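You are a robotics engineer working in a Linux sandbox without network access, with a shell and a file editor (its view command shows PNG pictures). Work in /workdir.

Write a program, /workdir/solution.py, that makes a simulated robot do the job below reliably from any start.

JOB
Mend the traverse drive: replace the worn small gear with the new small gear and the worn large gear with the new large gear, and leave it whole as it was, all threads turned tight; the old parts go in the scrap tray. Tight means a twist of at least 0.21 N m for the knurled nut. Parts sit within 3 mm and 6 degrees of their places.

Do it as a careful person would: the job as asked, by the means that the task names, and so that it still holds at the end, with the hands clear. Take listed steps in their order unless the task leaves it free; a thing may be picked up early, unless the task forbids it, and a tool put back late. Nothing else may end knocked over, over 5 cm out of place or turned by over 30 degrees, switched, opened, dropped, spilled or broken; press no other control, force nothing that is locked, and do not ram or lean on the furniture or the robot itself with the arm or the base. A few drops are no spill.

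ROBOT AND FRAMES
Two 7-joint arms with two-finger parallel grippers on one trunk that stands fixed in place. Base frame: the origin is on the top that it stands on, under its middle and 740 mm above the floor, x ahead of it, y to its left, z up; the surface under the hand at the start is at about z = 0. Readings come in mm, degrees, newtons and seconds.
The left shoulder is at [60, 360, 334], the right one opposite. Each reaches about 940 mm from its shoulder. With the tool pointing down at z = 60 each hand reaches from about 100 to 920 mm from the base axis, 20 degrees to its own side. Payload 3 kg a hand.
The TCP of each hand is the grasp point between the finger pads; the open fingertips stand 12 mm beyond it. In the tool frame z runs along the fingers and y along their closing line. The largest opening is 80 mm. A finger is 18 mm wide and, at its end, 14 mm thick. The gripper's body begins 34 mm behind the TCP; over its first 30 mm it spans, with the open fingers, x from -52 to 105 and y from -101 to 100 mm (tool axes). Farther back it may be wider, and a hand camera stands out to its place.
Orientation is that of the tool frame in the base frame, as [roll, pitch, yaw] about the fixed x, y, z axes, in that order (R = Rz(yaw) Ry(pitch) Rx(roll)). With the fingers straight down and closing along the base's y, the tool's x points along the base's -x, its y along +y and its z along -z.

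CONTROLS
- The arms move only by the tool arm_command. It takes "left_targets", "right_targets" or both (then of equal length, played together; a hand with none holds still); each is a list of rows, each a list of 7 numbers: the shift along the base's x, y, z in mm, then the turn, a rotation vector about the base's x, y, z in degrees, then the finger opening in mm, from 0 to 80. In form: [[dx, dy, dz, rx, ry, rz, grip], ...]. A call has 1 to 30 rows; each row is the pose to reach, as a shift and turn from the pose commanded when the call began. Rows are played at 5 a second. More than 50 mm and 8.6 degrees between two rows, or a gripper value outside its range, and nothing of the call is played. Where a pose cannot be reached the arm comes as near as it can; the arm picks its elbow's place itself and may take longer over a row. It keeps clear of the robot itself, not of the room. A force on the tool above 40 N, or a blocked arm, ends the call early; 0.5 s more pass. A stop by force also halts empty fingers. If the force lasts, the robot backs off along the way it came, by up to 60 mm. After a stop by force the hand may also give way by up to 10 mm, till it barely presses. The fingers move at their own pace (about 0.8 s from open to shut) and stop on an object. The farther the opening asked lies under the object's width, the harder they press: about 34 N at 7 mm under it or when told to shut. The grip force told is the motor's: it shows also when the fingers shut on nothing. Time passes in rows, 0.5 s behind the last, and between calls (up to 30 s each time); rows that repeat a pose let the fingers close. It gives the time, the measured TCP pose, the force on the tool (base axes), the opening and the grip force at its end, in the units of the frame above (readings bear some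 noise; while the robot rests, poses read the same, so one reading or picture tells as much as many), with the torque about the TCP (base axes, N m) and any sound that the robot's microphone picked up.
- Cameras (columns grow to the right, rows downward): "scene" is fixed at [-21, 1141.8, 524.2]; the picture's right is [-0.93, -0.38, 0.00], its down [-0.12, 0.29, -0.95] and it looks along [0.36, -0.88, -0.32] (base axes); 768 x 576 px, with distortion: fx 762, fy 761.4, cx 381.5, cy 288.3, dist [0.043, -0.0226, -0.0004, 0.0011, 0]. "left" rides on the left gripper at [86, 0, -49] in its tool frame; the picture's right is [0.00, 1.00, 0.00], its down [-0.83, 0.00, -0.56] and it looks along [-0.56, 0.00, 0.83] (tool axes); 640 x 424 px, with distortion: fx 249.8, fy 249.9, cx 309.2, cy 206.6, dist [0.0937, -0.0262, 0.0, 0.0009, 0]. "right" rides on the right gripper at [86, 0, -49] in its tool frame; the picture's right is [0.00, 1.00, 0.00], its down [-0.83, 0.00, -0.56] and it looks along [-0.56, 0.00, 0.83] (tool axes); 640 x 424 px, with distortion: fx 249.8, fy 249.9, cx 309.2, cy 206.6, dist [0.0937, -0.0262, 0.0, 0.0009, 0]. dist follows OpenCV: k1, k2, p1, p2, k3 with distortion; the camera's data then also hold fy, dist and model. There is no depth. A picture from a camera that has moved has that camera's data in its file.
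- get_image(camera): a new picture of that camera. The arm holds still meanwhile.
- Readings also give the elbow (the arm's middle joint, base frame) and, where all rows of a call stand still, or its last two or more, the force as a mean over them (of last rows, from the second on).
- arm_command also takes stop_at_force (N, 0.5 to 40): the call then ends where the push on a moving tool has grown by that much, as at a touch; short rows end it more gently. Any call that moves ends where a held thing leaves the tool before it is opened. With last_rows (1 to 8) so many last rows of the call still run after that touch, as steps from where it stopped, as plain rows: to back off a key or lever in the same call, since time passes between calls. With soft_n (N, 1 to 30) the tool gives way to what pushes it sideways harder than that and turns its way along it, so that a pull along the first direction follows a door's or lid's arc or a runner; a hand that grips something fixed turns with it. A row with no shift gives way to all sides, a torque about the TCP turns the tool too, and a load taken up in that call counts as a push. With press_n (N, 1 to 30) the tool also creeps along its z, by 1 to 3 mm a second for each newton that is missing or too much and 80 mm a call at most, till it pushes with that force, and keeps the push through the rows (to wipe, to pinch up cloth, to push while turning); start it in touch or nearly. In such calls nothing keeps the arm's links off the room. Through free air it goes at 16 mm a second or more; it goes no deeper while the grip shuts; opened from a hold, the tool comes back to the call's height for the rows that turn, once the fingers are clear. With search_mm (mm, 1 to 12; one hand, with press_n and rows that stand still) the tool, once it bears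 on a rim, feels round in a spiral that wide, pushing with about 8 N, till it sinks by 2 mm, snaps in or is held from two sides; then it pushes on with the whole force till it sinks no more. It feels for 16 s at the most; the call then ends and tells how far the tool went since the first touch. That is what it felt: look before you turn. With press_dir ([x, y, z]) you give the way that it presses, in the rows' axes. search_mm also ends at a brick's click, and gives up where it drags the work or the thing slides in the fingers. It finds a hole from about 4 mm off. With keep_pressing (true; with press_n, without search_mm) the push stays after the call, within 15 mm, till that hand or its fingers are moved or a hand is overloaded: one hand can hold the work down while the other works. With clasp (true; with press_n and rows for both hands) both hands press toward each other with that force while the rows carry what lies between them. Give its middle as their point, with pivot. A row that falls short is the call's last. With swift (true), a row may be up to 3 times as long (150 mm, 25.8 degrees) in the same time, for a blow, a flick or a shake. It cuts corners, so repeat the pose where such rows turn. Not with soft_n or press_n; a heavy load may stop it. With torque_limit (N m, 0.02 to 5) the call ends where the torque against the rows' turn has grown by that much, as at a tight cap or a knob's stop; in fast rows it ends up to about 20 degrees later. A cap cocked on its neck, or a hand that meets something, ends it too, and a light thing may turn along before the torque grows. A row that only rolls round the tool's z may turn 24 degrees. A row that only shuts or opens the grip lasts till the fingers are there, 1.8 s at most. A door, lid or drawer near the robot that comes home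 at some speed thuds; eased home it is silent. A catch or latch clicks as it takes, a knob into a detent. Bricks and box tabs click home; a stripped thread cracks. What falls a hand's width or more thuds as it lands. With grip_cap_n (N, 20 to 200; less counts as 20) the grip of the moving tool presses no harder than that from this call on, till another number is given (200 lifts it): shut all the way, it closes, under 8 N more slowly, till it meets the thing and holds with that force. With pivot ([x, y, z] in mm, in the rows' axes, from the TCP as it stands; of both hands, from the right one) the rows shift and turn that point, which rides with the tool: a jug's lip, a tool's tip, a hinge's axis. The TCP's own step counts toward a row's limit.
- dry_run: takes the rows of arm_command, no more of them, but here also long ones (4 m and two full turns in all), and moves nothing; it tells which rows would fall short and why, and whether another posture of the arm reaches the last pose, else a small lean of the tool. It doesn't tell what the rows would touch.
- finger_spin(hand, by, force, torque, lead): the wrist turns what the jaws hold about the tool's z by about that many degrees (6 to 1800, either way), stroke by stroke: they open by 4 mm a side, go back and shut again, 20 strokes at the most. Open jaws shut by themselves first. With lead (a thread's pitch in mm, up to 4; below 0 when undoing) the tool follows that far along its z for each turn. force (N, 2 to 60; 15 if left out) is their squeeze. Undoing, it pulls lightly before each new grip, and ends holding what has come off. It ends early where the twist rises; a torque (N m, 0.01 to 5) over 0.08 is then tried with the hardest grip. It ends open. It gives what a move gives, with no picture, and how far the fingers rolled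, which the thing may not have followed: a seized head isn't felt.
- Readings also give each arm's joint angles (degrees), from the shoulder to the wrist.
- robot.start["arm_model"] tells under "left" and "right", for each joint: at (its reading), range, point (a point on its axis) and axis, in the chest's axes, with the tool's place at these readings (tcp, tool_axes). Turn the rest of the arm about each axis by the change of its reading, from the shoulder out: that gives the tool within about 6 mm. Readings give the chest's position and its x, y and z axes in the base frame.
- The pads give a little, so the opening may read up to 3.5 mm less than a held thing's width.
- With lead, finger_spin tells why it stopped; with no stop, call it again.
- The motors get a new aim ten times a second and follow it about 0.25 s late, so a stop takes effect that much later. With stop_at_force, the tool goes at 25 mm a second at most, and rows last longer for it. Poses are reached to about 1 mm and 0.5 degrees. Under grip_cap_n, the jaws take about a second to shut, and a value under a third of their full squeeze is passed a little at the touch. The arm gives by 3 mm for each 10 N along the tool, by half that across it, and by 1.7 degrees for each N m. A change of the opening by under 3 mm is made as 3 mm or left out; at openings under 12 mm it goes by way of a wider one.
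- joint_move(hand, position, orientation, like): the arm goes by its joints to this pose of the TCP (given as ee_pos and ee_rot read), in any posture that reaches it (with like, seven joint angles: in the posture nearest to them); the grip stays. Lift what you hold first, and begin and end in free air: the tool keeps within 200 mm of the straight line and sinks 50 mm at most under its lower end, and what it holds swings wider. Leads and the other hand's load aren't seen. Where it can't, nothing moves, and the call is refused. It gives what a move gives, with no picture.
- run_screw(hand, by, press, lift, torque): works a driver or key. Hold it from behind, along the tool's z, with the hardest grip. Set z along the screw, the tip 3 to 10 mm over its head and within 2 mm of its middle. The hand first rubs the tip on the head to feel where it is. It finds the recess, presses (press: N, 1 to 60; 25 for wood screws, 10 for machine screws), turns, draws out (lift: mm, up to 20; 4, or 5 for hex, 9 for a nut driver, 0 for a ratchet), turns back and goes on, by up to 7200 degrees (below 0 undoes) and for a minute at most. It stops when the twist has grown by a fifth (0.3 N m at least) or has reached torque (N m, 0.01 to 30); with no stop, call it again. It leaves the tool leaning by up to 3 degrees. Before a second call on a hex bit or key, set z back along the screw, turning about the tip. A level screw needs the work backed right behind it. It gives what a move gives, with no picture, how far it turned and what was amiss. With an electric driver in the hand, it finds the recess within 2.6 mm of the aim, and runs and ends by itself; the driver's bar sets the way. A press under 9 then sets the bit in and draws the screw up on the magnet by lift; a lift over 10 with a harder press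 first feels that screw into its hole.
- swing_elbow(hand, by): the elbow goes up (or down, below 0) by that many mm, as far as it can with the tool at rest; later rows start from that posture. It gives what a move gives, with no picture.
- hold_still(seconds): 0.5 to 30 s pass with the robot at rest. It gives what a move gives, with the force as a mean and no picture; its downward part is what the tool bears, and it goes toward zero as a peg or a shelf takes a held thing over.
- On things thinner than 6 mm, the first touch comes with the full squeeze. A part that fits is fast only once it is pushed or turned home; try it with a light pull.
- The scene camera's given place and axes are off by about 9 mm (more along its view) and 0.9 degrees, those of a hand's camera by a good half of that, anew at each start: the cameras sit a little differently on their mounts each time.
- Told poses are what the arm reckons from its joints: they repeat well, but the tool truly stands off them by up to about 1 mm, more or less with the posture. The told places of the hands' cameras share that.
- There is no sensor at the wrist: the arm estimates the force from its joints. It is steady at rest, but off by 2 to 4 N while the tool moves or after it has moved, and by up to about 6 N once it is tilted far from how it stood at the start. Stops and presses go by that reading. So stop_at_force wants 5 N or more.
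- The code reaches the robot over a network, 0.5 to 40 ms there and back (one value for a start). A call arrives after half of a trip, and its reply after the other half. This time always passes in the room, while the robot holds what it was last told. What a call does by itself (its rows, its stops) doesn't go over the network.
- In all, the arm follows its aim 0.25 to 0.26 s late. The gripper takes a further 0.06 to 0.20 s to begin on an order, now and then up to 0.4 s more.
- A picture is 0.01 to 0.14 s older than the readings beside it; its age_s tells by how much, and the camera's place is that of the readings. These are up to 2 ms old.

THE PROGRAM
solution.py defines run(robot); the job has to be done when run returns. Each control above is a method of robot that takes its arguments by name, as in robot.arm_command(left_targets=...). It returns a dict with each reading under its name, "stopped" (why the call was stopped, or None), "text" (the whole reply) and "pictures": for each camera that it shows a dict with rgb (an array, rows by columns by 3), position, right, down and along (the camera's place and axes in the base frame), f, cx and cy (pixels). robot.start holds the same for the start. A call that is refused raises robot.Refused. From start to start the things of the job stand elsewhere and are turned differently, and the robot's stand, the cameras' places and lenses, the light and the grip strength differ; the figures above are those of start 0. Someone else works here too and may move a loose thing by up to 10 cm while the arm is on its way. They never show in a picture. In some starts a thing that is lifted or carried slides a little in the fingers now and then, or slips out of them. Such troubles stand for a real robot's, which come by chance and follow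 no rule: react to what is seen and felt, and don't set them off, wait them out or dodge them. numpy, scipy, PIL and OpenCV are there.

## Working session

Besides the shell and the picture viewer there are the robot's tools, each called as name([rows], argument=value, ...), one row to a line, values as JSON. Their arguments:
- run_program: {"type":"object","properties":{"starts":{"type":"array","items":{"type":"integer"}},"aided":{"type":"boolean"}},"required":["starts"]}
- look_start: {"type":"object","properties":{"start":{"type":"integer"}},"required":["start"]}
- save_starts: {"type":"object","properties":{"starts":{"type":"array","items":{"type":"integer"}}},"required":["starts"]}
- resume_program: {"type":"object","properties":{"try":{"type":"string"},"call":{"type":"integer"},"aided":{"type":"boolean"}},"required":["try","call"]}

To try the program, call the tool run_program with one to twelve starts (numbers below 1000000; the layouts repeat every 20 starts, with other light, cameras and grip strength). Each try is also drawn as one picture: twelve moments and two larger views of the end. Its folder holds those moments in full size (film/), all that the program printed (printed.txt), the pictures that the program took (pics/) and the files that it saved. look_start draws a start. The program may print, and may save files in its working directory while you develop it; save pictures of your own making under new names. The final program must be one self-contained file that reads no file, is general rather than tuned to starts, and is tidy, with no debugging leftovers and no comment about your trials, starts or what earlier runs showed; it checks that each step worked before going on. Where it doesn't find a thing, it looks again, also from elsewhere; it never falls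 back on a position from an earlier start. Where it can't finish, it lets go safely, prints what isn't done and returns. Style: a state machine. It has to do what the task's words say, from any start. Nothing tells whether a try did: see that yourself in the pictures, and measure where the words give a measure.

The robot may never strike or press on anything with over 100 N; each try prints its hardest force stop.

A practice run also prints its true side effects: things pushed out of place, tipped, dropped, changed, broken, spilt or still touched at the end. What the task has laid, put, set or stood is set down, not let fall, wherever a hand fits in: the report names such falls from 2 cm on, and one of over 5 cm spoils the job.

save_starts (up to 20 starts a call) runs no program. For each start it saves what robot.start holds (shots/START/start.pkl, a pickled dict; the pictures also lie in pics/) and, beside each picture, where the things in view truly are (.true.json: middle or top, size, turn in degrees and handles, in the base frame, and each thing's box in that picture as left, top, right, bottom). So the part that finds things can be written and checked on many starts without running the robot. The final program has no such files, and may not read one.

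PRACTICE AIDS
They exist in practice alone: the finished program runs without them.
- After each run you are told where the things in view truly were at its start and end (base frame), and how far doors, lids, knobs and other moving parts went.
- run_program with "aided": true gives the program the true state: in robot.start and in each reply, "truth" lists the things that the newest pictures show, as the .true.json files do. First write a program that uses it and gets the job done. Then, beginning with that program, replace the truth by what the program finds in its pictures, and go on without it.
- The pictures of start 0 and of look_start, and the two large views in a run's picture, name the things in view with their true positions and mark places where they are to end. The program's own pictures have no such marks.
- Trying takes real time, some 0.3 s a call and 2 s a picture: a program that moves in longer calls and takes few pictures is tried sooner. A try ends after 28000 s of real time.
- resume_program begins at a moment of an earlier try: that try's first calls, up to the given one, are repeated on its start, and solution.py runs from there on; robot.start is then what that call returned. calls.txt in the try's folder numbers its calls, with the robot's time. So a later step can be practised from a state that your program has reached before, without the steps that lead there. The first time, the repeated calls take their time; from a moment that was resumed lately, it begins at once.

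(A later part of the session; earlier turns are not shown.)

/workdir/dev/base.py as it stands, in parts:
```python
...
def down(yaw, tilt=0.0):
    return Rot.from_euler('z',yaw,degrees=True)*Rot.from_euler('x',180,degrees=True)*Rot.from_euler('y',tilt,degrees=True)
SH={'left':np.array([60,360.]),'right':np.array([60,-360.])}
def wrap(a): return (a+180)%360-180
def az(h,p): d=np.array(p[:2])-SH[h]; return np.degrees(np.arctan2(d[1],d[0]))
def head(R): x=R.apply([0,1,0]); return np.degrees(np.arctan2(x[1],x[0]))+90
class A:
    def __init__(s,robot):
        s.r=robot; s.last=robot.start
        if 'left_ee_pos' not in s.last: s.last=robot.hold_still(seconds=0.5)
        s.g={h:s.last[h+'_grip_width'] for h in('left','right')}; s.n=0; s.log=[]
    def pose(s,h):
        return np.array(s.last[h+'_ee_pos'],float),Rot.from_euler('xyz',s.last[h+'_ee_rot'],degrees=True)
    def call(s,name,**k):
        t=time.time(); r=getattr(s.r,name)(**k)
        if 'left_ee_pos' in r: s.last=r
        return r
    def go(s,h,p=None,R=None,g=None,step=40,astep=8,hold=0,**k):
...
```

```bash
cd /workdir; d=$(ls -d runs/* | tail -1); cat $d/printed.txt | cut -c1-400 | head -16
```

```text
go l [400. 450. 300.] t 420.9 [400.0, 450.0, 300.1] [-179.8, -0.2, 180.0] F [-0.8, -0.8, 0.5] M [-0.05, -0.05, -0.03] w 79.5 0.1 q [-41, -36, 25, 155, 17, 60, -29]
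go r [430.  58. 120.] t 423.6 [429.6, 58.2, 119.1] [-179.9, -0.1, 179.9] F [0.2, -0.3, -0.7] M [-0.32, -0.2, -0.06] w 40.3 0.1 q [-72, -40, 120, 122, 49, 47, 16]
go r [430.  58.  50.] t 424.5 [430.6, 57.6, 50.3] [179.9, -0.1, -180.0] F [0.1, 0.3, -0.3] M [-0.13, 0.16, 0.12] w 40.3 0.2 q [-78, -47, 128, 119, 58, 42, 11]
go r [430.  58.  22.] t 425.9 [429.9, 58.4, 22.4] [179.8, 0.0, -180.0] F [-0.8, -0.4, -1.1] M [-0.12, -0.06, 0.02] w 40.3 0.1 q [-81, -50, 131, 118, 61, 40, 9]
go r [429.9  58.4  22.4] t 426.8 [429.9, 58.3, 22.3] [179.9, 0.0, -180.0] F [-1.1, -0.5, -1.0] M [0.0, -0.04, 0.06] w 19.8 33.7 q [-81, -50, 131, 118, 61, 40, 9]
go r [430.  58. 100.] t 427.7 [429.5, 57.9, 100.5] [179.9, -0.1, -180.0] F [-0.3, 0.5, -2.8] M [-0.07, 0.07, -0.16] w 19.8 34.1 q [-74, -41, 122, 121, 52, 45, 14]
go r [271.  59. 100.] t 429.2 [271.4, 58.7, 99.8] [179.9, 0.0, -180.0] F [0.3, -0.9, -3.0] M [-0.06, 0.11, -0.05] w 19.8 34.4 q [-47, -31, 116, 139, 51, 36, 27]
go r [271.  59.  92.] t 430.3 [271.1, 59.1, 92.2] [179.9, 0.0, -180.0] F [-0.4, 0.4, -2.3] M [-0.15, 0.01, -0.03] w 19.8 34.2 q [-49, -32, 118, 139, 53, 36, 26]
   truth [('shaft bridge', [272.0, 70.0, 83.0], -90.0, 0)]
go r [271.  59.  62.] t 433.1 [270.3, 59.1, 65.9] [179.9, 0.0, -180.0] F [-0.3, -0.4, -2.0] M [-0.12, 0.19, -0.15] w 19.8 34.0 q [-53, -35, 124, 138, 58, 34, 23] stopped in row 11 (right hand): the force on the tool changed by as much as was asked; the commanded pose now lies on the row's line, as far along as the tool got
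   truth [('shaft bridge', [271.0, 71.0, 57.0], -90.0, 0)]
go r [270.3  59.1  65.9] t 434.5 [271.2, 59.6, 65.8] [179.9, 0.0, -180.0] F [-1.0, -0.3, -0.9] M [-0.17, 0.01, -0.21] w 39.6 0.0 q [-53, -35, 124, 137, 58, 34, 23]
go r [270.  58. 120.] t 435.4 [269.4, 57.3, 119.7] [179.8, 0.0, -180.0] F [-1.0, -0.3, -1.3] M [-0.05, -0.14, 0.0] w 39.6 0.1 q [-42, -29, 111, 140, 48, 38, 29]
   truth [('shaft bridge', [271.0, 71.0, 57.0], -90.0, 0)]
go r [380. -40. 100.] t 437.6 [380.3, -39.5, 100.3] [179.9, 0.0, -120.0] F [-0.9, 0.7, -0.5] M [-0.18, 0.11, -0.11] w 44.6 0.0 q [-71, -22, 122, 144, 40, 29, -43]
go r [380. -40.  40.] t 438.6 [379.8, -40.8, 39.7] [180.0, 0.0, -120.2] F [-0.4, -0.1, -0.4] M [-0.09, -0.18, -0.05] w 44.6 0.0 q [-84, -30, 138, 140, 53, 24, -53]
```

```bash
cd /workdir/dev && tail -1 ../runs/011_start0/calls.txt; cat > e8.py <<'E'
def run(robot):
    a=A(robot)
    h='right'
    def st(tag):
        r=a.last; t=[t for t in robot.get_image(camera=h)['truth'] if 'nut' in t['name'] and t['centre'][1]>100]
        print(tag,r[h+'_ee_rot'][2],r[h+'_moment'],r[h+'_grip_width'],r[h+'_gripper_force'],[(x['centre'][2],x['yaw']) for x in t],r['stopped'],[l for l in r['text'].split('\n') if 'sound' in l or 'heard' in l])
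    st('start')
    for d in (-3,-3,3,3,3,3,-3,-3):
        a.call('arm_command',right_targets=[[0,0,0,0,0,d,44]]); st('free %d'%d)
    a.call('arm_command',right_targets=[[0,0,0,0,0,0,0]]); st('shut')
    for i in range(14):
        a.call('arm_command',right_targets=[[0,0,0,0,0,-2,0]]); st('cw')
    a.call('arm_command',right_targets=[[0,0,0,0,0,0,44]]); st('open')
    a.call('arm_command',right_targets=[[0,0,0,0,0,0,0]]); st('shut')
    for i in range(14):
        a.call('arm_command',right_targets=[[0,0,0,0,0,2+(i>7)*6,0]]); st('ccw')
E
cat base.py e8.py > ../solution.py
```

```text
190 643.4 s get_image
```

resume_program(try="011_start0", call=189, aided=true)

```text
start 0: the program ran to its end; ended at 675 s after 79 calls; force stops 0; side effects: td nut1 is still touched; picture: runs/012_start0/film.png
truly, at the start (base frame, mm): brass pinion middle [270.0, 116.0, 30.0], turned -90.0 degrees; small gear middle [376.0, 230.0, 12.0], turned 133.0 degrees; large gear middle [364.0, 324.0, 24.0], turned 175.0 degrees; shaft bridge middle [270.0, 70.0, 57.0], turned -90.0 degrees; knurled nut middle [270.0, 164.0, 59.0], turned -90.0 degrees; knurled nut middle [270.0, -24.0, 59.0], turned -90.0 degrees; worn small gear middle [270.0, 82.0, 30.0], turned -90.0 degrees; worn large gear middle [270.0, 35.0, 30.0], turned -90.0 degrees; leaflet middle [619.0, -70.0, 133.0], turned -105.0 degrees; spares board middle [280.0, 330.0, 12.0], turned -103.0 degrees
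truly, at the end (base frame, mm): brass pinion middle [270.0, 116.0, 30.0], turned -89.0 degrees; small gear middle [270.0, 82.0, 30.0], turned 70.0 degrees; large gear middle [270.0, 35.0, 30.0], turned 107.0 degrees; shaft bridge middle [271.0, 71.0, 57.0], turned -90.0 degrees; knurled nut middle [381.0, -99.0, 8.0], turned -84.0 degrees; knurled nut middle [270.0, 164.0, 60.0], turned -103.0 degrees; worn large gear middle [290.0, -270.0, 16.0], turned -156.0 degrees; spares board middle [280.0, 330.0, 12.0], turned -103.0 degrees; leaflet middle [619.0, -70.0, 133.0], turned -105.0 degrees; scrap tray middle [320.0, -270.0, 18.0], turned -90.0 degrees
ree -3 -71.1 [-0.06, -0.07, 0.09] 43.6 0.1 [(60.0, -165.0)] None []
free 3 -68.2 [-0.41, -0.13, 0.06] 43.6 0.1 [(60.0, -165.0)] None []
free 3 -65.1 [-0.22, -0.13, -0.12] 43.6 0.1 [(60.0, -165.0)] None []
free 3 -62.1 [-0.15, -0.09, 0.01] 43.6 0.1 [(60.0, -165.0)] None []
free 3 -59.3 [-0.01, 0.0, -0.18] 43.6 0.1 [(60.0, -165.0)] None []
free -3 -62.1 [-0.04, -0.08, -0.16] 43.6 0.1 [(60.0, -165.0)] None []
free -3 -65.0 [-0.18, -0.11, -0.1] 43.6 0.1 [(60.0, -165.0)] None []
shut -64.8 [-0.37, 0.35, -0.01] 28.7 33.3 [(60.0, -165.0)] None []
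cw -66.2 [-0.16, -0.13, 0.49] 28.7 34.4 [(60.0, -166.0)] None []
cw -68.2 [-0.02, -0.09, 0.54] 28.7 34.2 [(60.0, -166.0)] None []
cw -70.1 [-0.14, 0.2, 0.41] 29.0 34.0 [(60.0, -166.0)] None []
cw -72.3 [0.07, -0.24, 0.25] 29.0 34.2 [(60.0, -167.0)] None []
cw -74.4 [-0.24, 0.17, 0.22] 29.0 33.8 [(60.0, -167.0)] None []
cw -76.6 [-0.14, -0.21, 0.18] 29.0 33.9 [(60.0, -167.0)] None []
cw -78.4 [-0.26, -0.13, 0.31] 29.0 33.8 [(60.0, -167.0)] None []
cw -80.6 [-0.32, 0.21, 0.29] 29.0 34.1 [(60.0, -167.0)] None []
cw -82.6 [-0.31, 0.31, 0.18] 29.0 34.8 [(60.0, -167.0)] None []
cw -84.6 [-0.06, -0.21, 0.21] 29.0 33.5 [(60.0, -167.0)] None []
cw -86.6 [-0.03, -0.24, 0.08] 28.7 34.7 [(60.0, -167.0)] None []
cw -88.9 [-0.15, 0.06, 0.05] 28.4 34.1 [(60.0, -167.0)] None []
cw -90.9 [-0.16, 0.19, -0.05] 28.4 34.0 [(60.0, -167.0)] None []
cw -92.9 [0.11, -0.29, -0.2] 28.1 33.9 [(60.0, -167.0)] None []
open -92.9 [-0.05, 0.01, -0.17] 44.2 0.1 [(60.0, -167.0)] None []
shut -93.0 [-0.15, 0.36, 0.0] 28.1 34.3 [(60.0, -167.0)] None []
ccw -91.8 [0.01, -0.39, -0.64] 28.1 34.4 [(60.0, -166.0)] None []
ccw -89.7 [-0.08, -0.46, -0.39] 28.1 34.4 [(60.0, -164.0)] None []
ccw -87.6 [0.13, -0.52, -0.4] 28.1 33.7 [(60.0, -162.0)] None []
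ccw -85.8 [0.13, -0.38, -0.47] 28.1 33.6 [(60.0, -160.0)] None []
ccw -83.5 [-0.34, 0.58, -0.19] 28.1 33.8 [(60.0, -158.0)] None []
ccw -81.6 [-0.27, 0.43, -0.21] 28.1 33.8 [(60.0, -156.0)] None []
ccw -79.5 [-0.18, -0.08, -0.13] 28.1 33.9 [(60.0, -154.0)] None []
ccw -77.6 [-0.15, 0.67, -0.11] 28.1 33.8 [(60.0, -152.0)] None []
ccw -69.0 [0.03, 0.15, -0.01] 28.1 33.8 [(60.0, -143.0)] None []
ccw -61.3 [-0.17, -0.07, -0.07] 28.1 33.5 [(60.0, -136.0)] None []
ccw -53.3 [0.06, 0.03, 0.1] 28.1 33.9 [(60.0, -128.0)] None []
ccw -45.0 [-0.18, 0.06, -0.02] 28.1 33.4 [(60.0, -119.0)] None []
ccw -37.3 [-0.05, -0.09, -0.05] 28.1 34.4 [(60.0, -112.0)] None []
ccw -29.0 [0.03, -0.03, 0.0] 28.1 34.2 [(60.0, -103.0)] None []
```

```bash
cd /workdir; d=$(ls -d runs/* | tail -1); cat $d/printed.txt | cut -c1-400 | head -10
```

```text
start -64.9 [0.0, -0.09, 0.06] 43.6 0.0 [(60.0, -165.0)] the twist at the wrist rose to the torque asked for []
free -3 -68.2 [-0.19, -0.13, 0.07] 43.6 0.1 [(60.0, -165.0)] None []
free -3 -71.1 [-0.06, -0.07, 0.09] 43.6 0.1 [(60.0, -165.0)] None []
free 3 -68.2 [-0.41, -0.13, 0.06] 43.6 0.1 [(60.0, -165.0)] None []
free 3 -65.1 [-0.22, -0.13, -0.12] 43.6 0.1 [(60.0, -165.0)] None []
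free 3 -62.1 [-0.15, -0.09, 0.01] 43.6 0.1 [(60.0, -165.0)] None []
free 3 -59.3 [-0.01, 0.0, -0.18] 43.6 0.1 [(60.0, -165.0)] None []
free -3 -62.1 [-0.04, -0.08, -0.16] 43.6 0.1 [(60.0, -165.0)] None []
free -3 -65.0 [-0.18, -0.11, -0.1] 43.6 0.1 [(60.0, -165.0)] None []
shut -64.8 [-0.37, 0.35, -0.01] 28.7 33.3 [(60.0, -165.0)] None []
```

```bash
cd /workdir/dev && cat > e9.py <<'E'
def run(robot):
    a=A(robot)
    T={}
    def upd(r):
        for t in r.get('truth') or []:
            if 'centre' in t: T[t['name']]=t
    upd(robot.start)
    def look(h,tag): upd(a.look(h,tag))
    def park(h):
        s=1 if h=='left' else -1
        p,R=a.pose(h)
        if p[2]<330: a.go(h,[p[0],p[1],340],down(head(R)))
        a.go(h,[400,s*400,340],down(180))
        a.go(h,[230,s*700,340],down(180+s*20))
    for h in('left','right'):
        p,R=a.pose(h); a.go(h,[p[0],p[1],max(p[2],340)])
    a.go('right',[400,-400,340]); a.go('right',[380,-200,290],down(180,25)); look('right','sR1'); park('right')
    a.go('left',[400,330,340]); a.go('left',[400,330,290],down(180,25)); look('left','sL2')
    a.go('left',[350,80,290],down(180,25)); look('left','sL1')
    D=np.array(T['shaft bridge']['centre']); D[2]=0
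    for h,ps in(('left',(180,90,0)),('right',(180,270,360))):
        a.go(h,D+[20,0,300],down(180))
        for i,psi in enumerate(ps):
            u=np.array([np.cos(np.radians(psi)),np.sin(np.radians(psi)),0])
            a.go(h,D+[0,0,(130,170,150)[i]]-u*(15,0,15)[i],down(psi,(10,10,10)[i])); look(h,'c%s%d'%(h[0],i))
        a.go(h,D+[0,0,200],down(180))
        for n in('small gear','large gear'):
            if n not in T: continue
            g=np.array(T[n]['centre']); d={k:np.linalg.norm(g[:2]-SH[k]) for k in SH}
            best='left' if d['left']>330 or d['right']>790 else 'right'
            if best!=h: continue
            for j,psi in enumerate((180,130 if h=='left' else 240)):
                u=np.array([np.cos(np.radians(psi)),np.sin(np.radians(psi)),0])
                a.go(h,[g[0],g[1],170],down(psi)); a.go(h,np.r_[g[:2],100]-u*(0,15)[j],down(psi)); look(h,'g%s%d'%(n[0],j))
            a.go(h,[g[0],g[1],170],down(180))
        a.go(h,D+[20,0,200],down(180))
        park(h)
    pickle.dump(T,open('truth.pkl','wb'))
E
sed -i 's/^        s.show(h,.go.,p); return r/        if s.quiet<1 or np.linalg.norm(s.pose(h)[0]-p)>3 or r["stopped"]: s.show(h,"go",p)\n        return r/; s/^class A:/class A:\n    quiet=0/' base.py; (cat base.py; echo "A.quiet=1"; cat e9.py) > ../solution.py
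```

```text
(no output)
```

run_program(starts=[20,21,22,23,24,25,26,27,28,29,30,31], aided=true)

```text
start 20: the program ran to its end; ended at 80 s after 51 calls; force stops 0; side effects: none; picture: runs/013_start20/film.png
truly, at the start (base frame, mm): small gear middle [376.0, 230.0, 12.0], turned 133.0 degrees; large gear middle [364.0, 324.0, 24.0], turned 175.0 degrees; shaft bridge middle [270.0, 70.0, 57.0], turned -90.0 degrees; knurled nut middle [270.0, 164.0, 59.0], turned -90.0 degrees; knurled nut middle [270.0, -24.0, 59.0], turned -90.0 degrees; worn small gear middle [270.0, 82.0, 30.0], turned -90.0 degrees; worn large gear middle [270.0, 35.0, 30.0], turned -90.0 degrees; scrap tray top [320.0, -270.0, 4.0], turned -90.0 degrees; leaflet middle [619.0, -70.0, 133.0], turned -105.0 degrees; spares board middle [280.0, 330.0, 12.0], turned -103.0 degrees
truly, at the end (base frame, mm): brass pinion middle [270.0, 116.0, 30.0], turned -90.0 degrees; small gear middle [376.0, 230.0, 12.0], turned 133.0 degrees; large gear middle [364.0, 324.0, 24.0], turned 175.0 degrees; shaft bridge middle [270.0, 70.0, 57.0], turned -90.0 degrees; knurled nut middle [270.0, 164.0, 59.0], turned -90.0 degrees; worn small gear middle [270.0, 82.0, 30.0], turned -90.0 degrees; worn large gear middle [270.0, 35.0, 30.0], turned -90.0 degrees; scrap tray top [320.0, -270.0, 4.0], turned -90.0 degrees; dished disc middle [320.0, -997.0, 25.0], turned -90.0 degrees

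start 21: the program ran to its end; ended at 82 s after 51 calls; force stops 0; side effects: none; picture: runs/013_start21/film.png
truly, at the start (base frame, mm): brass pinion middle [220.0, 116.0, 30.0], turned -90.0 degrees; small gear middle [342.0, 283.0, 12.0], turned -32.0 degrees; large gear middle [126.0, 193.0, 12.0], turned 8.0 degrees; shaft bridge middle [220.0, 70.0, 57.0], turned -90.0 degrees; knurled nut middle [220.0, 164.0, 59.0], turned -90.0 degrees; knurled nut middle [220.0, -24.0, 59.0], turned -90.0 degrees; worn small gear middle [220.0, 82.0, 30.0], turned -90.0 degrees; worn large gear middle [220.0, 35.0, 30.0], turned -90.0 degrees; scrap tray top [270.0, -270.0, 4.0], turned -90.0 degrees; leaflet middle [547.0, 34.0, 133.0], turned -99.0 degrees; spares board middle [349.0, 370.0, 12.0], turned -68.0 degrees; scrap tray middle [270.0, -270.0, 18.0], turned -90.0 degrees
truly, at the end (base frame, mm): brass pinion middle [220.0, 116.0, 30.0], turned -90.0 degrees; small gear middle [342.0, 283.0, 12.0], turned -32.0 degrees; large gear middle [126.0, 193.0, 12.0], turned 8.0 degrees; shaft bridge middle [220.0, 70.0, 57.0], turned -90.0 degrees; knurled nut middle [220.0, 164.0, 59.0], turned -90.0 degrees; knurled nut middle [220.0, -24.0, 59.0], turned -90.0 degrees; worn small gear middle [220.0, 82.0, 30.0], turned -90.0 degrees; worn large gear middle [220.0, 35.0, 30.0], turned -90.0 degrees; scrap tray top [270.0, -270.0, 4.0], turned -90.0 degrees; dished disc middle [270.0, -997.0, 25.0], turned -90.0 degrees
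go r [126. 193. 170.] t 70.4 [188.7, 218.9, 170.2] [-179.9, 0.0, -179.8] F [0.3, -0.6, -0.2] M [0.06, 0.05, 0.05] w 80.0 0.1 q [33, 27, 46, 116, -27, 47, 95] right hand out of reach, approached as far as the arm can: row 5 (row 5: the arm would meet the other arm; short by 29.0 mm and 0.0 degrees)
go r [126. 193. 100.] t 71.2 [187.8, 218.8, 168.8] [-179.8, -0.1, -179.8] F [0.0, -0.7, -0.2] M [0.03, 0.05, 0.06] w 80.0 0.0 q [33, 28, 46, 116, -27, 46, 95] right hand out of reach, approached as far as the arm can: row 1 (row 1: the arm would meet the other arm; short by 31.0 mm and 0.0 degrees)
go r [126. 193. 170.] t 72.0 [187.9, 218.9, 168.9] [-179.8, -0.1, -179.8] F [0.1, -0.5, -0.2] M [0.01, 0.06, 0.06] w 80.0 0.0 q [33, 28, 46, 116, -27, 46, 95] right hand out of reach, approached as far as the arm can: row 1 (row 1: the arm would meet the other arm; short by 8.0 mm and 7.0 degrees)
go r [133.5 206.  100. ] t 72.7 [187.9, 218.8, 168.9] [-179.8, -0.1, -179.8] F [-0.2, -0.4, -0.2] M [-0.01, 0.03, 0.06] w 80.0 0.2 q [33, 28, 46, 116, -27, 46, 95] right hand out of reach, approached as far as the arm can: row 1 (row 1: the arm would meet the other arm; short by 11.0 mm and 7.0 degrees)
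go r [126. 193. 170.] t 73.5 [187.9, 218.8, 168.9] [-179.8, -0.1, -179.8] F [0.0, -0.6, -0.1] M [0.02, 0.05, 0.06] w 80.0 0.1 q [33, 28, 46, 116, -27, 46, 95] right hand out of reach, approached as far as the arm can: row 1 (row 1: the arm would meet the other arm; short by 34.0 mm and 0.0 degrees)

start 22: the program ran to its end; ended at 81 s after 51 calls; force stops 0; side effects: none; picture: runs/013_start22/film.png
truly, at the start (base frame, mm): brass pinion middle [270.0, 16.0, 30.0], turned -90.0 degrees; small gear middle [357.0, -59.0, 12.0], turned -141.0 degrees; large gear middle [284.0, 199.0, 18.0], turned -172.0 degrees; shaft bridge middle [270.0, -30.0, 57.0], turned -90.0 degrees; knurled nut middle [270.0, 64.0, 59.0], turned -90.0 degrees; knurled nut middle [270.0, -124.0, 59.0], turned -90.0 degrees; worn small gear middle [270.0, -18.0, 30.0], turned -90.0 degrees; worn large gear middle [270.0, -65.0, 30.0], turned -90.0 degrees; scrap tray top [320.0, -370.0, 4.0], turned -90.0 degrees; leaflet middle [552.0, -92.0, 133.0], turned -93.0 degrees; scrap tray middle [320.0, -370.0, 18.0], turned -90.0 degrees
truly, at the end (base frame, mm): brass pinion middle [270.0, 16.0, 30.0], turned -90.0 degrees; small gear middle [357.0, -59.0, 12.0], turned -141.0 degrees; large gear middle [284.0, 199.0, 18.0], turned -172.0 degrees; shaft bridge middle [270.0, -30.0, 57.0], turned -90.0 degrees; knurled nut middle [270.0, 64.0, 59.0], turned -90.0 degrees; knurled nut middle [270.0, -124.0, 59.0], turned -90.0 degrees; worn small gear middle [270.0, -18.0, 30.0], turned -90.0 degrees; worn large gear middle [270.0, -65.0, 30.0], turned -90.0 degrees; scrap tray top [320.0, -370.0, 4.0], turned -90.0 degrees

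start 23: the program ran to its end; ended at 73 s after 51 calls; force stops 0; side effects: none; picture: runs/013_start23/film.png
truly, at the start (base frame, mm): small gear middle [125.0, 217.0, 12.0], turned -49.0 degrees; large gear middle [255.0, 260.0, 12.0], turned 73.0 degrees; shaft bridge middle [220.0, 20.0, 57.0], turned -90.0 degrees; knurled nut middle [220.0, 114.0, 59.0], turned -90.0 degrees; knurled nut middle [220.0, -74.0, 59.0], turned -90.0 degrees; worn small gear middle [220.0, 32.0, 30.0], turned -90.0 degrees; worn large gear middle [220.0, -15.0, 30.0], turned -90.0 degrees; scrap tray top [270.0, -320.0, 4.0], turned -90.0 degrees; leaflet middle [489.0, -79.0, 133.0], turned -87.0 degrees; spares board middle [384.0, 284.0, 12.0], turned -53.0 degrees; scrap tray middle [270.0, -320.0, 18.0], turned -90.0 degrees
truly, at the end (base frame, mm): brass pinion middle [220.0, 66.0, 30.0], turned -90.0 degrees; small gear middle [125.0, 217.0, 12.0], turned -49.0 degrees; large gear middle [255.0, 260.0, 12.0], turned 73.0 degrees; shaft bridge middle [220.0, 20.0, 57.0], turned -90.0 degrees; knurled nut middle [220.0, 114.0, 59.0], turned -90.0 degrees; knurled nut middle [220.0, -74.0, 59.0], turned -90.0 degrees; worn small gear middle [220.0, 32.0, 30.0], turned -90.0 degrees; worn large gear middle [220.0, -15.0, 30.0], turned -90.0 degrees; scrap tray top [270.0, -320.0, 4.0], turned -90.0 degrees
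, 42, 48, 53] right hand out of reach, approached as far as the arm can: row 1 (row 1: the arm would meet the other arm; short by 5.0 mm and 8.0 degrees) head pan, tilt: [1.6, 57.0]
go r [132.5 230.  100. ] t 60.7 [142.0, 183.0, 163.4] [-179.9, -0.1, 179.9] F [0.0, 0.5, 1.0] M [-0.11, 0.13, -0.16] w 80.0 0.0 q [-34, -33, 114, 124, 42, 48, 53] right hand out of reach, approached as far as the arm can: row 1 (row 1: the arm would meet the other arm; short by 10.0 mm and 8.0 degrees) head pan, tilt: [1.6, 57.0]
go r [125. 217. 170.] t 61.5 [142.0, 183.0, 163.4] [-179.9, -0.1, 179.9] F [0.2, 0.4, 0.9] M [-0.09, 0.14, -0.16] w 80.0 0.1 q [-34, -33, 114, 124, 42, 48, 53] right hand out of reach, approached as far as the arm can: row 1 (row 1: the arm would meet the other arm; short by 39.0 mm and 0.0 degrees) head pan, tilt: [1.6, 57.0]
go r [255. 260. 170.] t 62.2 [145.6, 186.2, 163.3] [-179.9, -0.1, 179.9] F [0.1, -0.7, -0.3] M [-0.02, 0.15, -0.15] w 80.0 0.2 q [-35, -34, 114, 123, 42, 49, 52] right hand out of reach, approached as far as the arm can: row 1 (row 1: the arm would meet the other arm; short by 28.0 mm and 0.0 degrees) head pan, tilt: [1.6, 57.0]
go r [255. 260. 100.] t 62.9 [145.7, 186.3, 163.4] [-179.9, -0.1, 179.9] F [0.1, -0.7, -0.3] M [-0.02, 0.14, -0.16] w 80.0 0.1 q [-35, -34, 114, 123, 42, 49, 52] right hand out of reach, approached as far as the arm can: row 1 (row 1: the arm would meet the other arm; short by 37.0 mm and 0.0 degrees) head pan, tilt: [1.6, 57.0]
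go r [255. 260. 170.] t 63.6 [146.6, 186.1, 163.2] [-179.9, -0.1, -179.6] F [-0.6, -1.3, -0.6] M [0.05, 0.11, -0.2] w 80.0 0.1 q [-35, -34, 114, 123, 42, 49, 52] right hand out of reach, approached as far as the arm can: row 1 (row 1: the arm would meet the other arm; short by 15.0 mm and 7.0 degrees) head pan, tilt: [1.6, 57.0]
go r [262.5 273.  100. ] t 64.4 [146.6, 186.1, 163.2] [-179.9, -0.1, -179.6] F [-0.6, -1.6, -0.6] M [0.07, 0.11, -0.2] w 80.0 0.1 q [-35, -34, 114, 123, 42, 49, 52] right hand out of reach, approached as far as the arm can: row 1 (row 1: the arm would meet the other arm; short by 20.0 mm and 7.0 degrees) head pan, tilt: [1.6, 57.0]
go r [255. 260. 170.] t 65.1 [146.6, 186.1, 163.2] [-179.9, -0.1, -179.6] F [-0.6, -1.6, -0.6] M [0.08, 0.1, -0.2] w 80.0 0.0 q [-35, -34, 114, 123, 42, 49, 52] right hand out of reach, approached as far as the arm can: row 1 (row 1: the arm would meet the other arm; short by 33.0 mm and 0.0 degrees) head pan, tilt: [1.6, 57.0]

start 24: the program crashed; ended at 0 s after 1 calls; force stops 0; side effects: none; picture: runs/013_start24/film.png
truly, at the start (base frame, mm): brass pinion middle [320.0, 66.0, 30.0], turned -90.0 degrees; small gear middle [249.0, 124.0, 12.0], turned -116.0 degrees; large gear middle [364.0, 432.0, 12.0], turned -37.0 degrees; shaft bridge middle [320.0, 20.0, 57.0], turned -90.0 degrees; knurled nut middle [320.0, 114.0, 59.0], turned -90.0 degrees; knurled nut middle [320.0, -74.0, 59.0], turned -90.0 degrees; worn small gear middle [320.0, 32.0, 30.0], turned -90.0 degrees; worn large gear middle [320.0, -15.0, 30.0], turned -90.0 degrees; leaflet middle [690.0, -2.0, 133.0], turned -94.0 degrees; spares board middle [280.0, 355.0, 12.0], turned -92.0 degrees
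truly, at the end (base frame, mm): brass pinion middle [320.0, 66.0, 30.0], turned -90.0 degrees; small gear middle [249.0, 124.0, 12.0], turned -116.0 degrees; large gear middle [364.0, 432.0, 12.0], turned -37.0 degrees; shaft bridge middle [320.0, 20.0, 57.0], turned -90.0 degrees; knurled nut middle [320.0, 114.0, 59.0], turned -90.0 degrees; knurled nut middle [320.0, -74.0, 59.0], turned -90.0 degrees; worn small gear middle [320.0, 32.0, 30.0], turned -90.0 degrees; worn large gear middle [320.0, -15.0, 30.0], turned -90.0 degrees; leaflet middle [690.0, -2.0, 133.0], turned -94.0 degrees; spares board middle [280.0, 355.0, 12.0], turned -92.0 degrees
Traceback (most recent call last):
  File "solution.py", line 67, in run
    p,R=a.pose(h); a.go(h,[p[0],p[1],max(p[2],340)])
                   ~~~~^^^^^^^^^^^^^^^^^^^^^^^^^^^^^
  File "solution.py", line 37, in go
    r=s.call('arm_command',**{h+'_targets':rows},**k); b=P[j:j+30][-1]
  File "solution.py", line 19, in call
    t=time.time(); r=getattr(s.r,name)(**k)
                     ~~~~~~~~~~~~~~~~~^^^^^
Refused: 80.1 is not a number from 0 to 80

start 25: the program ran to its end; ended at 82 s after 51 calls; force stops 0; side effects: none; picture: runs/013_start25/film.png
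truly, at the start (base frame, mm): small gear middle [261.0, 174.0, 12.0], turned -137.0 degrees; large gear middle [272.0, 287.0, 24.0], turned 81.0 degrees; shaft bridge middle [220.0, 20.0, 57.0], turned -90.0 degrees; knurled nut middle [220.0, 114.0, 59.0], turned -90.0 degrees; knurled nut middle [220.0, -74.0, 59.0], turned -90.0 degrees; worn small gear middle [220.0, 32.0, 30.0], turned -90.0 degrees; worn large gear middle [220.0, -15.0, 30.0], turned -90.0 degrees; scrap tray top [270.0, -320.0, 4.0], turned -90.0 degrees; leaflet middle [504.0, 36.0, 133.0], turned -82.0 degrees; scrap tray middle [270.0, -320.0, 18.0], turned -90.0 degrees; spares board middle [252.0, 334.0, 12.0], turned -102.0 degrees
truly, at the end (base frame, mm): brass pinion middle [220.0, 66.0, 30.0], turned -90.0 degrees; small gear middle [261.0, 174.0, 12.0], turned -137.0 degrees; large gear middle [272.0, 287.0, 24.0], turned 81.0 degrees; shaft bridge middle [220.0, 20.0, 57.0], turned -90.0 degrees; knurled nut middle [220.0, 114.0, 59.0], turned -90.0 degrees; knurled nut middle [220.0, -74.0, 59.0], turned -90.0 degrees; worn small gear middle [220.0, 32.0, 30.0], turned -90.0 degrees; worn large gear middle [220.0, -15.0, 30.0], turned -90.0 degrees; scrap tray top [270.0, -320.0, 4.0], turned -90.0 degrees

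start 26: the program crashed; ended at 0 s after 1 calls; force stops 0; side effects: none; picture: runs/013_start26/film.png
truly, at the start (base frame, mm): brass pinion middle [320.0, 16.0, 30.0], turned -90.0 degrees; small gear middle [234.0, 256.0, 12.0], turned -49.0 degrees; large gear middle [462.0, 76.0, 12.0], turned 170.0 degrees; shaft bridge middle [320.0, -30.0, 57.0], turned -90.0 degrees; knurled nut middle [320.0, 64.0, 59.0], turned -90.0 degrees; knurled nut middle [320.0, -124.0, 59.0], turned -90.0 degrees; worn small gear middle [320.0, -18.0, 30.0], turned -90.0 degrees; worn large gear middle [320.0, -65.0, 30.0], turned -90.0 degrees; scrap tray top [370.0, -370.0, 4.0], turned -90.0 degrees; leaflet middle [637.0, -76.0, 133.0], turned -93.0 degrees; scrap tray middle [370.0, -370.0, 18.0], turned -90.0 degrees; spares board middle [370.0, 250.0, 12.0], turned -90.0 degrees
truly, at the end (base frame, mm): brass pinion middle [320.0, 16.0, 30.0], turned -90.0 degrees; small gear middle [234.0, 256.0, 12.0], turned -49.0 degrees; large gear middle [462.0, 76.0, 12.0], turned 170.0 degrees; shaft bridge middle [320.0, -30.0, 57.0], turned -90.0 degrees; knurled nut middle [320.0, 64.0, 59.0], turned -90.0 degrees; knurled nut middle [320.0, -124.0, 59.0], turned -90.0 degrees; worn small gear middle [320.0, -18.0, 30.0], turned -90.0 degrees; worn large gear middle [320.0, -65.0, 30.0], turned -90.0 degrees; scrap tray top [370.0, -370.0, 4.0], turned -90.0 degrees; leaflet middle [637.0, -76.0, 133.0], turned -93.0 degrees; scrap tray middle [370.0, -370.0, 18.0], turned -90.0 degrees; spares board middle [370.0, 250.0, 12.0], turned -90.0 degrees
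Traceback (most recent call last):
  File "solution.py", line 67, in run
    p,R=a.pose(h); a.go(h,[p[0],p[1],max(p[2],340)])
                   ~~~~^^^^^^^^^^^^^^^^^^^^^^^^^^^^^
  File "solution.py", line 37, in go
    r=s.call('arm_command',**{h+'_targets':rows},**k); b=P[j:j+30][-1]
  File "solution.py", line 19, in call
    t=time.time(); r=getattr(s.r,name)(**k)
                     ~~~~~~~~~~~~~~~~~^^^^^
Refused: 80.2 is not a number from 0 to 80

start 27: the program ran to its end; ended at 79 s after 51 calls; force stops 0; side effects: none; picture: runs/013_start27/film.png
truly, at the start (base frame, mm): brass pinion middle [320.0, 116.0, 30.0], turned -90.0 degrees; small gear middle [238.0, 268.0, 21.0], turned 166.0 degrees; large gear middle [369.0, 294.0, 23.0], turned 1.0 degrees; shaft bridge middle [320.0, 70.0, 57.0], turned -90.0 degrees; knurled nut middle [320.0, 164.0, 59.0], turned -90.0 degrees; knurled nut middle [320.0, -24.0, 59.0], turned -90.0 degrees; worn small gear middle [320.0, 82.0, 30.0], turned -90.0 degrees; worn large gear middle [320.0, 35.0, 30.0], turned -90.0 degrees; leaflet middle [603.0, 4.0, 133.0], turned -83.0 degrees; spares board middle [274.0, 315.0, 12.0], turned -124.0 degrees; scrap tray middle [370.0, -270.0, 18.0], turned -90.0 degrees
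truly, at the end (base frame, mm): brass pinion middle [320.0, 116.0, 30.0], turned -90.0 degrees; small gear middle [238.0, 268.0, 21.0], turned 166.0 degrees; large gear middle [369.0, 294.0, 23.0], turned 1.0 degrees; shaft bridge middle [320.0, 70.0, 57.0], turned -90.0 degrees; knurled nut middle [320.0, 164.0, 59.0], turned -90.0 degrees; knurled nut middle [320.0, -24.0, 59.0], turned -90.0 degrees; worn small gear middle [320.0, 82.0, 30.0], turned -90.0 degrees; worn large gear middle [320.0, 35.0, 30.0], turned -90.0 degrees; scrap tray top [370.0, -270.0, 4.0], turned -90.0 degrees
go r [245.5 281.  100. ] t 60.8 [243.2, 278.3, 113.0] [179.9, 0.1, -119.8] F [-0.5, -1.2, 0.8] M [0.24, 0.01, 0.0] w 79.9 0.0 q [32, 49, 48, 98, -44, 53, 39] right hand out of reach, approached as far as the arm can: row 2 (row 2: the arm would meet the robot's body; short by 13.0 mm and 0.0 degrees)

start 28: the program ran to its end; ended at 78 s after 51 calls; force stops 0; side effects: none; picture: runs/013_start28/film.png
truly, at the start (base frame, mm): small gear middle [141.0, 177.0, 12.0], turned -33.0 degrees; large gear middle [266.0, 225.0, 24.0], turned 100.0 degrees; shaft bridge middle [220.0, -80.0, 57.0], turned -90.0 degrees; knurled nut middle [220.0, 14.0, 59.0], turned -90.0 degrees; knurled nut middle [220.0, -174.0, 59.0], turned -90.0 degrees; worn small gear middle [220.0, -68.0, 30.0], turned -90.0 degrees; worn large gear middle [220.0, -115.0, 30.0], turned -90.0 degrees; scrap tray top [270.0, -420.0, 4.0], turned -90.0 degrees; leaflet middle [515.0, -67.0, 133.0], turned -89.0 degrees; scrap tray middle [270.0, -420.0, 18.0], turned -90.0 degrees
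truly, at the end (base frame, mm): brass pinion middle [220.0, -34.0, 30.0], turned -90.0 degrees; small gear middle [141.0, 177.0, 12.0], turned -33.0 degrees; large gear middle [266.0, 225.0, 24.0], turned 100.0 degrees; shaft bridge middle [220.0, -80.0, 57.0], turned -90.0 degrees; knurled nut middle [220.0, 14.0, 59.0], turned -90.0 degrees; knurled nut middle [220.0, -174.0, 59.0], turned -90.0 degrees; worn small gear middle [220.0, -68.0, 30.0], turned -90.0 degrees; worn large gear middle [220.0, -115.0, 30.0], turned -90.0 degrees; scrap tray top [270.0, -420.0, 4.0], turned -90.0 degrees; scrap tray middle [270.0, -420.0, 18.0], turned -90.0 degrees
go r [141. 177. 170.] t 62.2 [148.1, 188.9, 105.4] [179.9, 0.0, -124.8] F [0.2, 0.8, -0.6] M [-0.11, -0.07, -0.32] w 80.0 0.0 q [-56, -30, 138, 124, 33, 37, 2] right hand out of reach, approached as far as the arm can: row 1 (row 1: the arm would meet the robot's body; short by 3.0 mm and 3.0 degrees) head pan, tilt: [-11.9, 68.8]
go r [266. 225. 170.] t 62.9 [148.1, 188.9, 105.3] [179.9, 0.0, -124.8] F [0.1, 0.8, -0.7] M [-0.1, -0.08, -0.32] w 80.0 0.1 q [-56, -30, 138, 124, 33, 37, 2] right hand out of reach, approached as far as the arm can: row 1 (row 1: the arm would meet the other arm; short by 20.0 mm and 8.0 degrees) head pan, tilt: [-11.9, 68.8]
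go r [266. 225. 100.] t 63.6 [148.1, 188.9, 105.3] [179.9, 0.0, -124.8] F [0.2, 0.8, -0.6] M [-0.11, -0.07, -0.32] w 80.0 0.0 q [-56, -30, 138, 124, 33, 37, 2] right hand out of reach, approached as far as the arm can: row 1 (row 1: the arm would meet the other arm; short by 18.0 mm and 8.0 degrees) head pan, tilt: [-11.9, 68.8]

start 29: the program crashed; ended at 0 s after 1 calls; force stops 0; side effects: none; picture: runs/013_start29/film.png
truly, at the start (base frame, mm): small gear middle [190.0, 388.0, 12.0], turned -120.0 degrees; large gear middle [405.0, 191.0, 12.0], turned 147.0 degrees; shaft bridge middle [320.0, 70.0, 57.0], turned -90.0 degrees; knurled nut middle [320.0, 164.0, 59.0], turned -90.0 degrees; knurled nut middle [320.0, -24.0, 59.0], turned -90.0 degrees; worn small gear middle [320.0, 82.0, 30.0], turned -90.0 degrees; worn large gear middle [320.0, 35.0, 30.0], turned -90.0 degrees; scrap tray top [370.0, -270.0, 4.0], turned -90.0 degrees; leaflet middle [615.0, 83.0, 133.0], turned -78.0 degrees; spares board middle [261.0, 322.0, 12.0], turned -84.0 degrees; scrap tray middle [370.0, -270.0, 18.0], turned -90.0 degrees
truly, at the end (base frame, mm): small gear middle [190.0, 388.0, 12.0], turned -120.0 degrees; large gear middle [405.0, 191.0, 12.0], turned 147.0 degrees; shaft bridge middle [320.0, 70.0, 57.0], turned -90.0 degrees; knurled nut middle [320.0, 164.0, 59.0], turned -90.0 degrees; knurled nut middle [320.0, -24.0, 59.0], turned -90.0 degrees; worn small gear middle [320.0, 82.0, 30.0], turned -90.0 degrees; worn large gear middle [320.0, 35.0, 30.0], turned -90.0 degrees; scrap tray top [370.0, -270.0, 4.0], turned -90.0 degrees; leaflet middle [615.0, 83.0, 133.0], turned -78.0 degrees; spares board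 middle [261.0, 322.0, 12.0], turned -84.0 degrees; scrap tray middle [370.0, -270.0, 18.0], turned -90.0 degrees
Traceback (most recent call last):
  File "solution.py", line 67, in run
    p,R=a.pose(h); a.go(h,[p[0],p[1],max(p[2],340)])
                   ~~~~^^^^^^^^^^^^^^^^^^^^^^^^^^^^^
  File "solution.py", line 37, in go
    r=s.call('arm_command',**{h+'_targets':rows},**k); b=P[j:j+30][-1]
  File "solution.py", line 19, in call
    t=time.time(); r=getattr(s.r,name)(**k)
                     ~~~~~~~~~~~~~~~~~^^^^^
Refused: 80.1 is not a number from 0 to 80

start 30: the program crashed; ended at 0 s after 1 calls; force stops 0; side effects: none; picture: runs/013_start30/film.png
truly, at the start (base frame, mm): small gear middle [350.0, 158.0, 12.0], turned -54.0 degrees; large gear middle [123.0, 46.0, 12.0], turned 45.0 degrees; shaft bridge middle [220.0, 20.0, 57.0], turned -90.0 degrees; knurled nut middle [220.0, 114.0, 59.0], turned -90.0 degrees; knurled nut middle [220.0, -74.0, 59.0], turned -90.0 degrees; worn small gear middle [220.0, 32.0, 30.0], turned -90.0 degrees; worn large gear middle [220.0, -15.0, 30.0], turned -90.0 degrees; scrap tray top [270.0, -320.0, 4.0], turned -90.0 degrees; leaflet middle [584.0, -24.0, 133.0], turned -86.0 degrees; scrap tray middle [270.0, -320.0, 18.0], turned -90.0 degrees
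truly, at the end (base frame, mm): small gear middle [350.0, 158.0, 12.0], turned -54.0 degrees; large gear middle [123.0, 46.0, 12.0], turned 45.0 degrees; shaft bridge middle [220.0, 20.0, 57.0], turned -90.0 degrees; knurled nut middle [220.0, 114.0, 59.0], turned -90.0 degrees; knurled nut middle [220.0, -74.0, 59.0], turned -90.0 degrees; worn small gear middle [220.0, 32.0, 30.0], turned -90.0 degrees; worn large gear middle [220.0, -15.0, 30.0], turned -90.0 degrees; scrap tray top [270.0, -320.0, 4.0], turned -90.0 degrees; leaflet middle [584.0, -24.0, 133.0], turned -86.0 degrees; scrap tray middle [270.0, -320.0, 18.0], turned -90.0 degrees
Traceback (most recent call last):
  File "solution.py", line 67, in run
    p,R=a.pose(h); a.go(h,[p[0],p[1],max(p[2],340)])
                   ~~~~^^^^^^^^^^^^^^^^^^^^^^^^^^^^^
  File "solution.py", line 37, in go
    r=s.call('arm_command',**{h+'_targets':rows},**k); b=P[j:j+30][-1]
  File "solution.py", line 19, in call
    t=time.time(); r=getattr(s.r,name)(**k)
                     ~~~~~~~~~~~~~~~~~^^^^^
Refused: 80.1 is not a number from 0 to 80

start 31: the program ran to its end; ended at 82 s after 51 calls; force stops 0; side effects: none; picture: runs/013_start31/film.png
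truly, at the start (base frame, mm): brass pinion middle [270.0, 66.0, 30.0], turned -90.0 degrees; small gear middle [220.0, 345.0, 24.0], turned -114.0 degrees; large gear middle [421.0, 210.0, 12.0], turned 81.0 degrees; shaft bridge middle [270.0, 20.0, 57.0], turned -90.0 degrees; knurled nut middle [270.0, 114.0, 59.0], turned -90.0 degrees; knurled nut middle [270.0, -74.0, 59.0], turned -90.0 degrees; worn small gear middle [270.0, 32.0, 30.0], turned -90.0 degrees; worn large gear middle [270.0, -15.0, 30.0], turned -90.0 degrees; scrap tray top [320.0, -320.0, 4.0], turned -90.0 degrees; leaflet middle [597.0, -126.0, 133.0], turned -73.0 degrees; scrap tray middle [320.0, -320.0, 18.0], turned -90.0 degrees
truly, at the end (base frame, mm): brass pinion middle [270.0, 66.0, 30.0], turned -90.0 degrees; small gear middle [220.0, 345.0, 24.0], turned -114.0 degrees; large gear middle [421.0, 210.0, 12.0], turned 81.0 degrees; shaft bridge middle [270.0, 20.0, 57.0], turned -90.0 degrees; knurled nut middle [270.0, 114.0, 59.0], turned -90.0 degrees; knurled nut middle [270.0, -74.0, 59.0], turned -90.0 degrees; worn small gear middle [270.0, 32.0, 30.0], turned -90.0 degrees; worn large gear middle [270.0, -15.0, 30.0], turned -90.0 degrees; scrap tray top [320.0, -320.0, 4.0], turned -90.0 degrees
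go r [220. 345. 170.] t 69.2 [225.1, 308.2, 172.8] [-179.9, -0.3, -180.0] F [0.0, -0.4, -1.6] M [0.06, -0.1, -0.07] w 80.0 0.0 q [25, 65, 72, 89, -63, 74, 107] right hand out of reach, approached as far as the arm can: row 9 (row 9: the arm would meet the other arm; short by 37.0 mm and 0.0 degrees)
go r [220. 345. 100.] t 69.9 [225.5, 308.7, 172.8] [-179.9, -0.4, -180.0] F [0.2, 0.5, -1.9] M [-0.07, -0.08, 0.0] w 80.0 0.1 q [25, 65, 72, 88, -63, 74, 107] right hand out of reach, approached as far as the arm can: row 1 (row 1: the arm would meet the other arm; short by 27.0 mm and 0.0 degrees)
go r [220. 345. 170.] t 71.6 [223.8, 317.3, 171.9] [180.0, -0.3, -164.9] F [0.7, 1.5, -0.9] M [-0.06, -0.03, 0.31] w 80.0 0.2 q [24, 81, 87, 85, -80, 87, 94] right hand out of reach, approached as far as the arm can: row 3 (row 3: the arm would meet the other arm; short by 5.0 mm and 8.0 degrees)
go r [227.5 358.  100. ] t 72.3 [223.8, 317.3, 172.0] [180.0, -0.3, -165.0] F [0.7, 1.4, -0.8] M [-0.05, -0.02, 0.29] w 80.0 0.0 q [24, 81, 87, 85, -80, 87, 95] right hand out of reach, approached as far as the arm can: row 1 (row 1: the arm would meet the other arm; short by 14.0 mm and 7.0 degrees)
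go r [220. 345. 170.] t 73.1 [223.8, 317.3, 172.0] [180.0, -0.3, -165.0] F [0.8, 1.5, -0.8] M [-0.06, -0.02, 0.29] w 80.0 0.1 q [24, 81, 87, 85, -80, 87, 95] right hand out of reach, approached as far as the arm can: row 1 (row 1: the arm would meet the other arm; short by 14.0 mm and 8.0 degrees)
```

```bash
cd /workdir/dev && sed -i "s/s.g={h:s.last\[h+'_grip_width'\] for/s.g={h:min(80,s.last[h+'_grip_width']) for/" base.py && cat >> base.py <<'E'
def dry(a,h,poses,g=40):
    p0,R0=a.pose(h); sg=1 if h=='left' else -1
    rows=[]; pc,Rc,q7=p0,R0,a.last[h+'_joint angles'][6]
    for p,R in poses:
        p=np.array(p,float); tw=wrap(head(R)-head(Rc)); q=q7+sg*(tw-(az(h,p)-az(h,pc)))
        if q>135: tw-=sg*360; q-=360
        if q<-225: tw+=sg*360; q+=360
        sw=(Rot.from_euler('z',-tw,degrees=True)*R*Rc.inv()).as_rotvec(degrees=True)
        n=int(max(1,np.ceil(abs(tw)/90)))
        for i in range(1,n+1):
            Q=Rot.from_euler('z',tw*i/n,degrees=True)*Rot.from_rotvec(sw*i/n,degrees=True)*Rc
            rows.append([*map(float,pc+(p-pc)*i/n-p0),*map(float,(Q*R0.inv()).as_rotvec(degrees=True)),g])
        pc,Rc,q7=p,R,q
    return a.r.dry_run(**{h+'_targets':rows})
E
cat > e10.py <<'E'
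def run(robot):
    a=A(robot); f=open('out.txt','w')
    for h in('left','right'):
        p,R=a.pose(h); a.go(h,[p[0],p[1],max(p[2],340)])
    def park(h):
        s=1 if h=='left' else -1
        a.go(h,[420,s*400,340],down(180)); a.go(h,[200,s*760,340],down(180+s*40))
    park('right'); a.go('left',[420,330,300])
    P=[(190,388,0),(220,345,12),(125,217,0),(126,193,0),(141,177,0),(229,299,0),(238,268,9),(123,46,0),(256,316,12),(255,260,0),(178,121,0),(347,333,12),(261,174,0)]
    def code(r):
        t=r['text']
        if 'fall short' not in t: return '.'
        f2.write(t+'\n')
        c='B' if 'body' in t else 'O' if 'other arm' in t else 'J' if 'joint' in t else 'S' if 'itself' in t else 'X'
        return c if 'another posture of the arm reaches' not in t else c.lower()
    f2=open('why.txt','w')
    t0=time.time(); n=0
    for x,y,z in P:
        s=''
        for d in(-60,-30,0,30,60):
            for t in(0,15,30,40,50):
                R=down(180+az('left',(x,y))+d,t); p=np.array([x,y,z+26.]); b=p-R.apply([0,0,80])
                s+=code(dry(a,'left',[(np.r_[b[:2],200],R),(b,R),(p,R)])); n+=1
            s+=' '
        print('L',x,y,s,file=f,flush=True)
    print('t',(time.time()-t0)/n,file=f)
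    park('left'); a.go('right',[420,-400,340],down(180)); a.go('right',[350,0,300],down(225))
    for x,y,z in P:
        s=''
        for psi in(90,135,180,225,270,315,360,405):
            for t in(0,20,40):
                R=down(psi,t); p=np.array([x,y,z+26.]); b=p-R.apply([0,0,80])
                s+=code(dry(a,'right',[(np.r_[300,50,200],R),(b,R),(p,R)]))
            s+=' '
        print('R',x,y,s,file=f,flush=True)
E
(cat base.py; echo "A.quiet=1"; cat e10.py) > ../solution.py
```

```text
(no output)
```

run_program(starts=[0])

```text
start 0: the program ran to its end; ended at 40 s after 646 calls; force stops 0; side effects: none; picture: runs/014_start0/film.png
truly, at the start (base frame, mm): brass pinion middle [270.0, 116.0, 30.0], turned -90.0 degrees; small gear middle [376.0, 230.0, 12.0], turned 133.0 degrees; large gear middle [364.0, 324.0, 24.0], turned 175.0 degrees; shaft bridge middle [270.0, 70.0, 57.0], turned -90.0 degrees; knurled nut middle [270.0, 164.0, 59.0], turned -90.0 degrees; knurled nut middle [270.0, -24.0, 59.0], turned -90.0 degrees; worn small gear middle [270.0, 82.0, 30.0], turned -90.0 degrees; worn large gear middle [270.0, 35.0, 30.0], turned -90.0 degrees; leaflet middle [619.0, -70.0, 133.0], turned -105.0 degrees; spares board middle [280.0, 330.0, 12.0], turned -103.0 degrees
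truly, at the end (base frame, mm): brass pinion middle [270.0, 116.0, 30.0], turned -90.0 degrees; small gear middle [376.0, 230.0, 12.0], turned 133.0 degrees; large gear middle [364.0, 324.0, 24.0], turned 175.0 degrees; shaft bridge middle [270.0, 70.0, 57.0], turned -90.0 degrees; knurled nut middle [270.0, 164.0, 59.0], turned -90.0 degrees; knurled nut middle [270.0, -24.0, 59.0], turned -90.0 degrees; worn small gear middle [270.0, 82.0, 30.0], turned -90.0 degrees; worn large gear middle [270.0, 35.0, 30.0], turned -90.0 degrees; leaflet middle [619.0, -70.0, 133.0], turned -105.0 degrees; scrap tray middle [320.0, -270.0, 18.0], turned -90.0 degrees; spares board middle [280.0, 330.0, 12.0], turned -103.0 degrees
```

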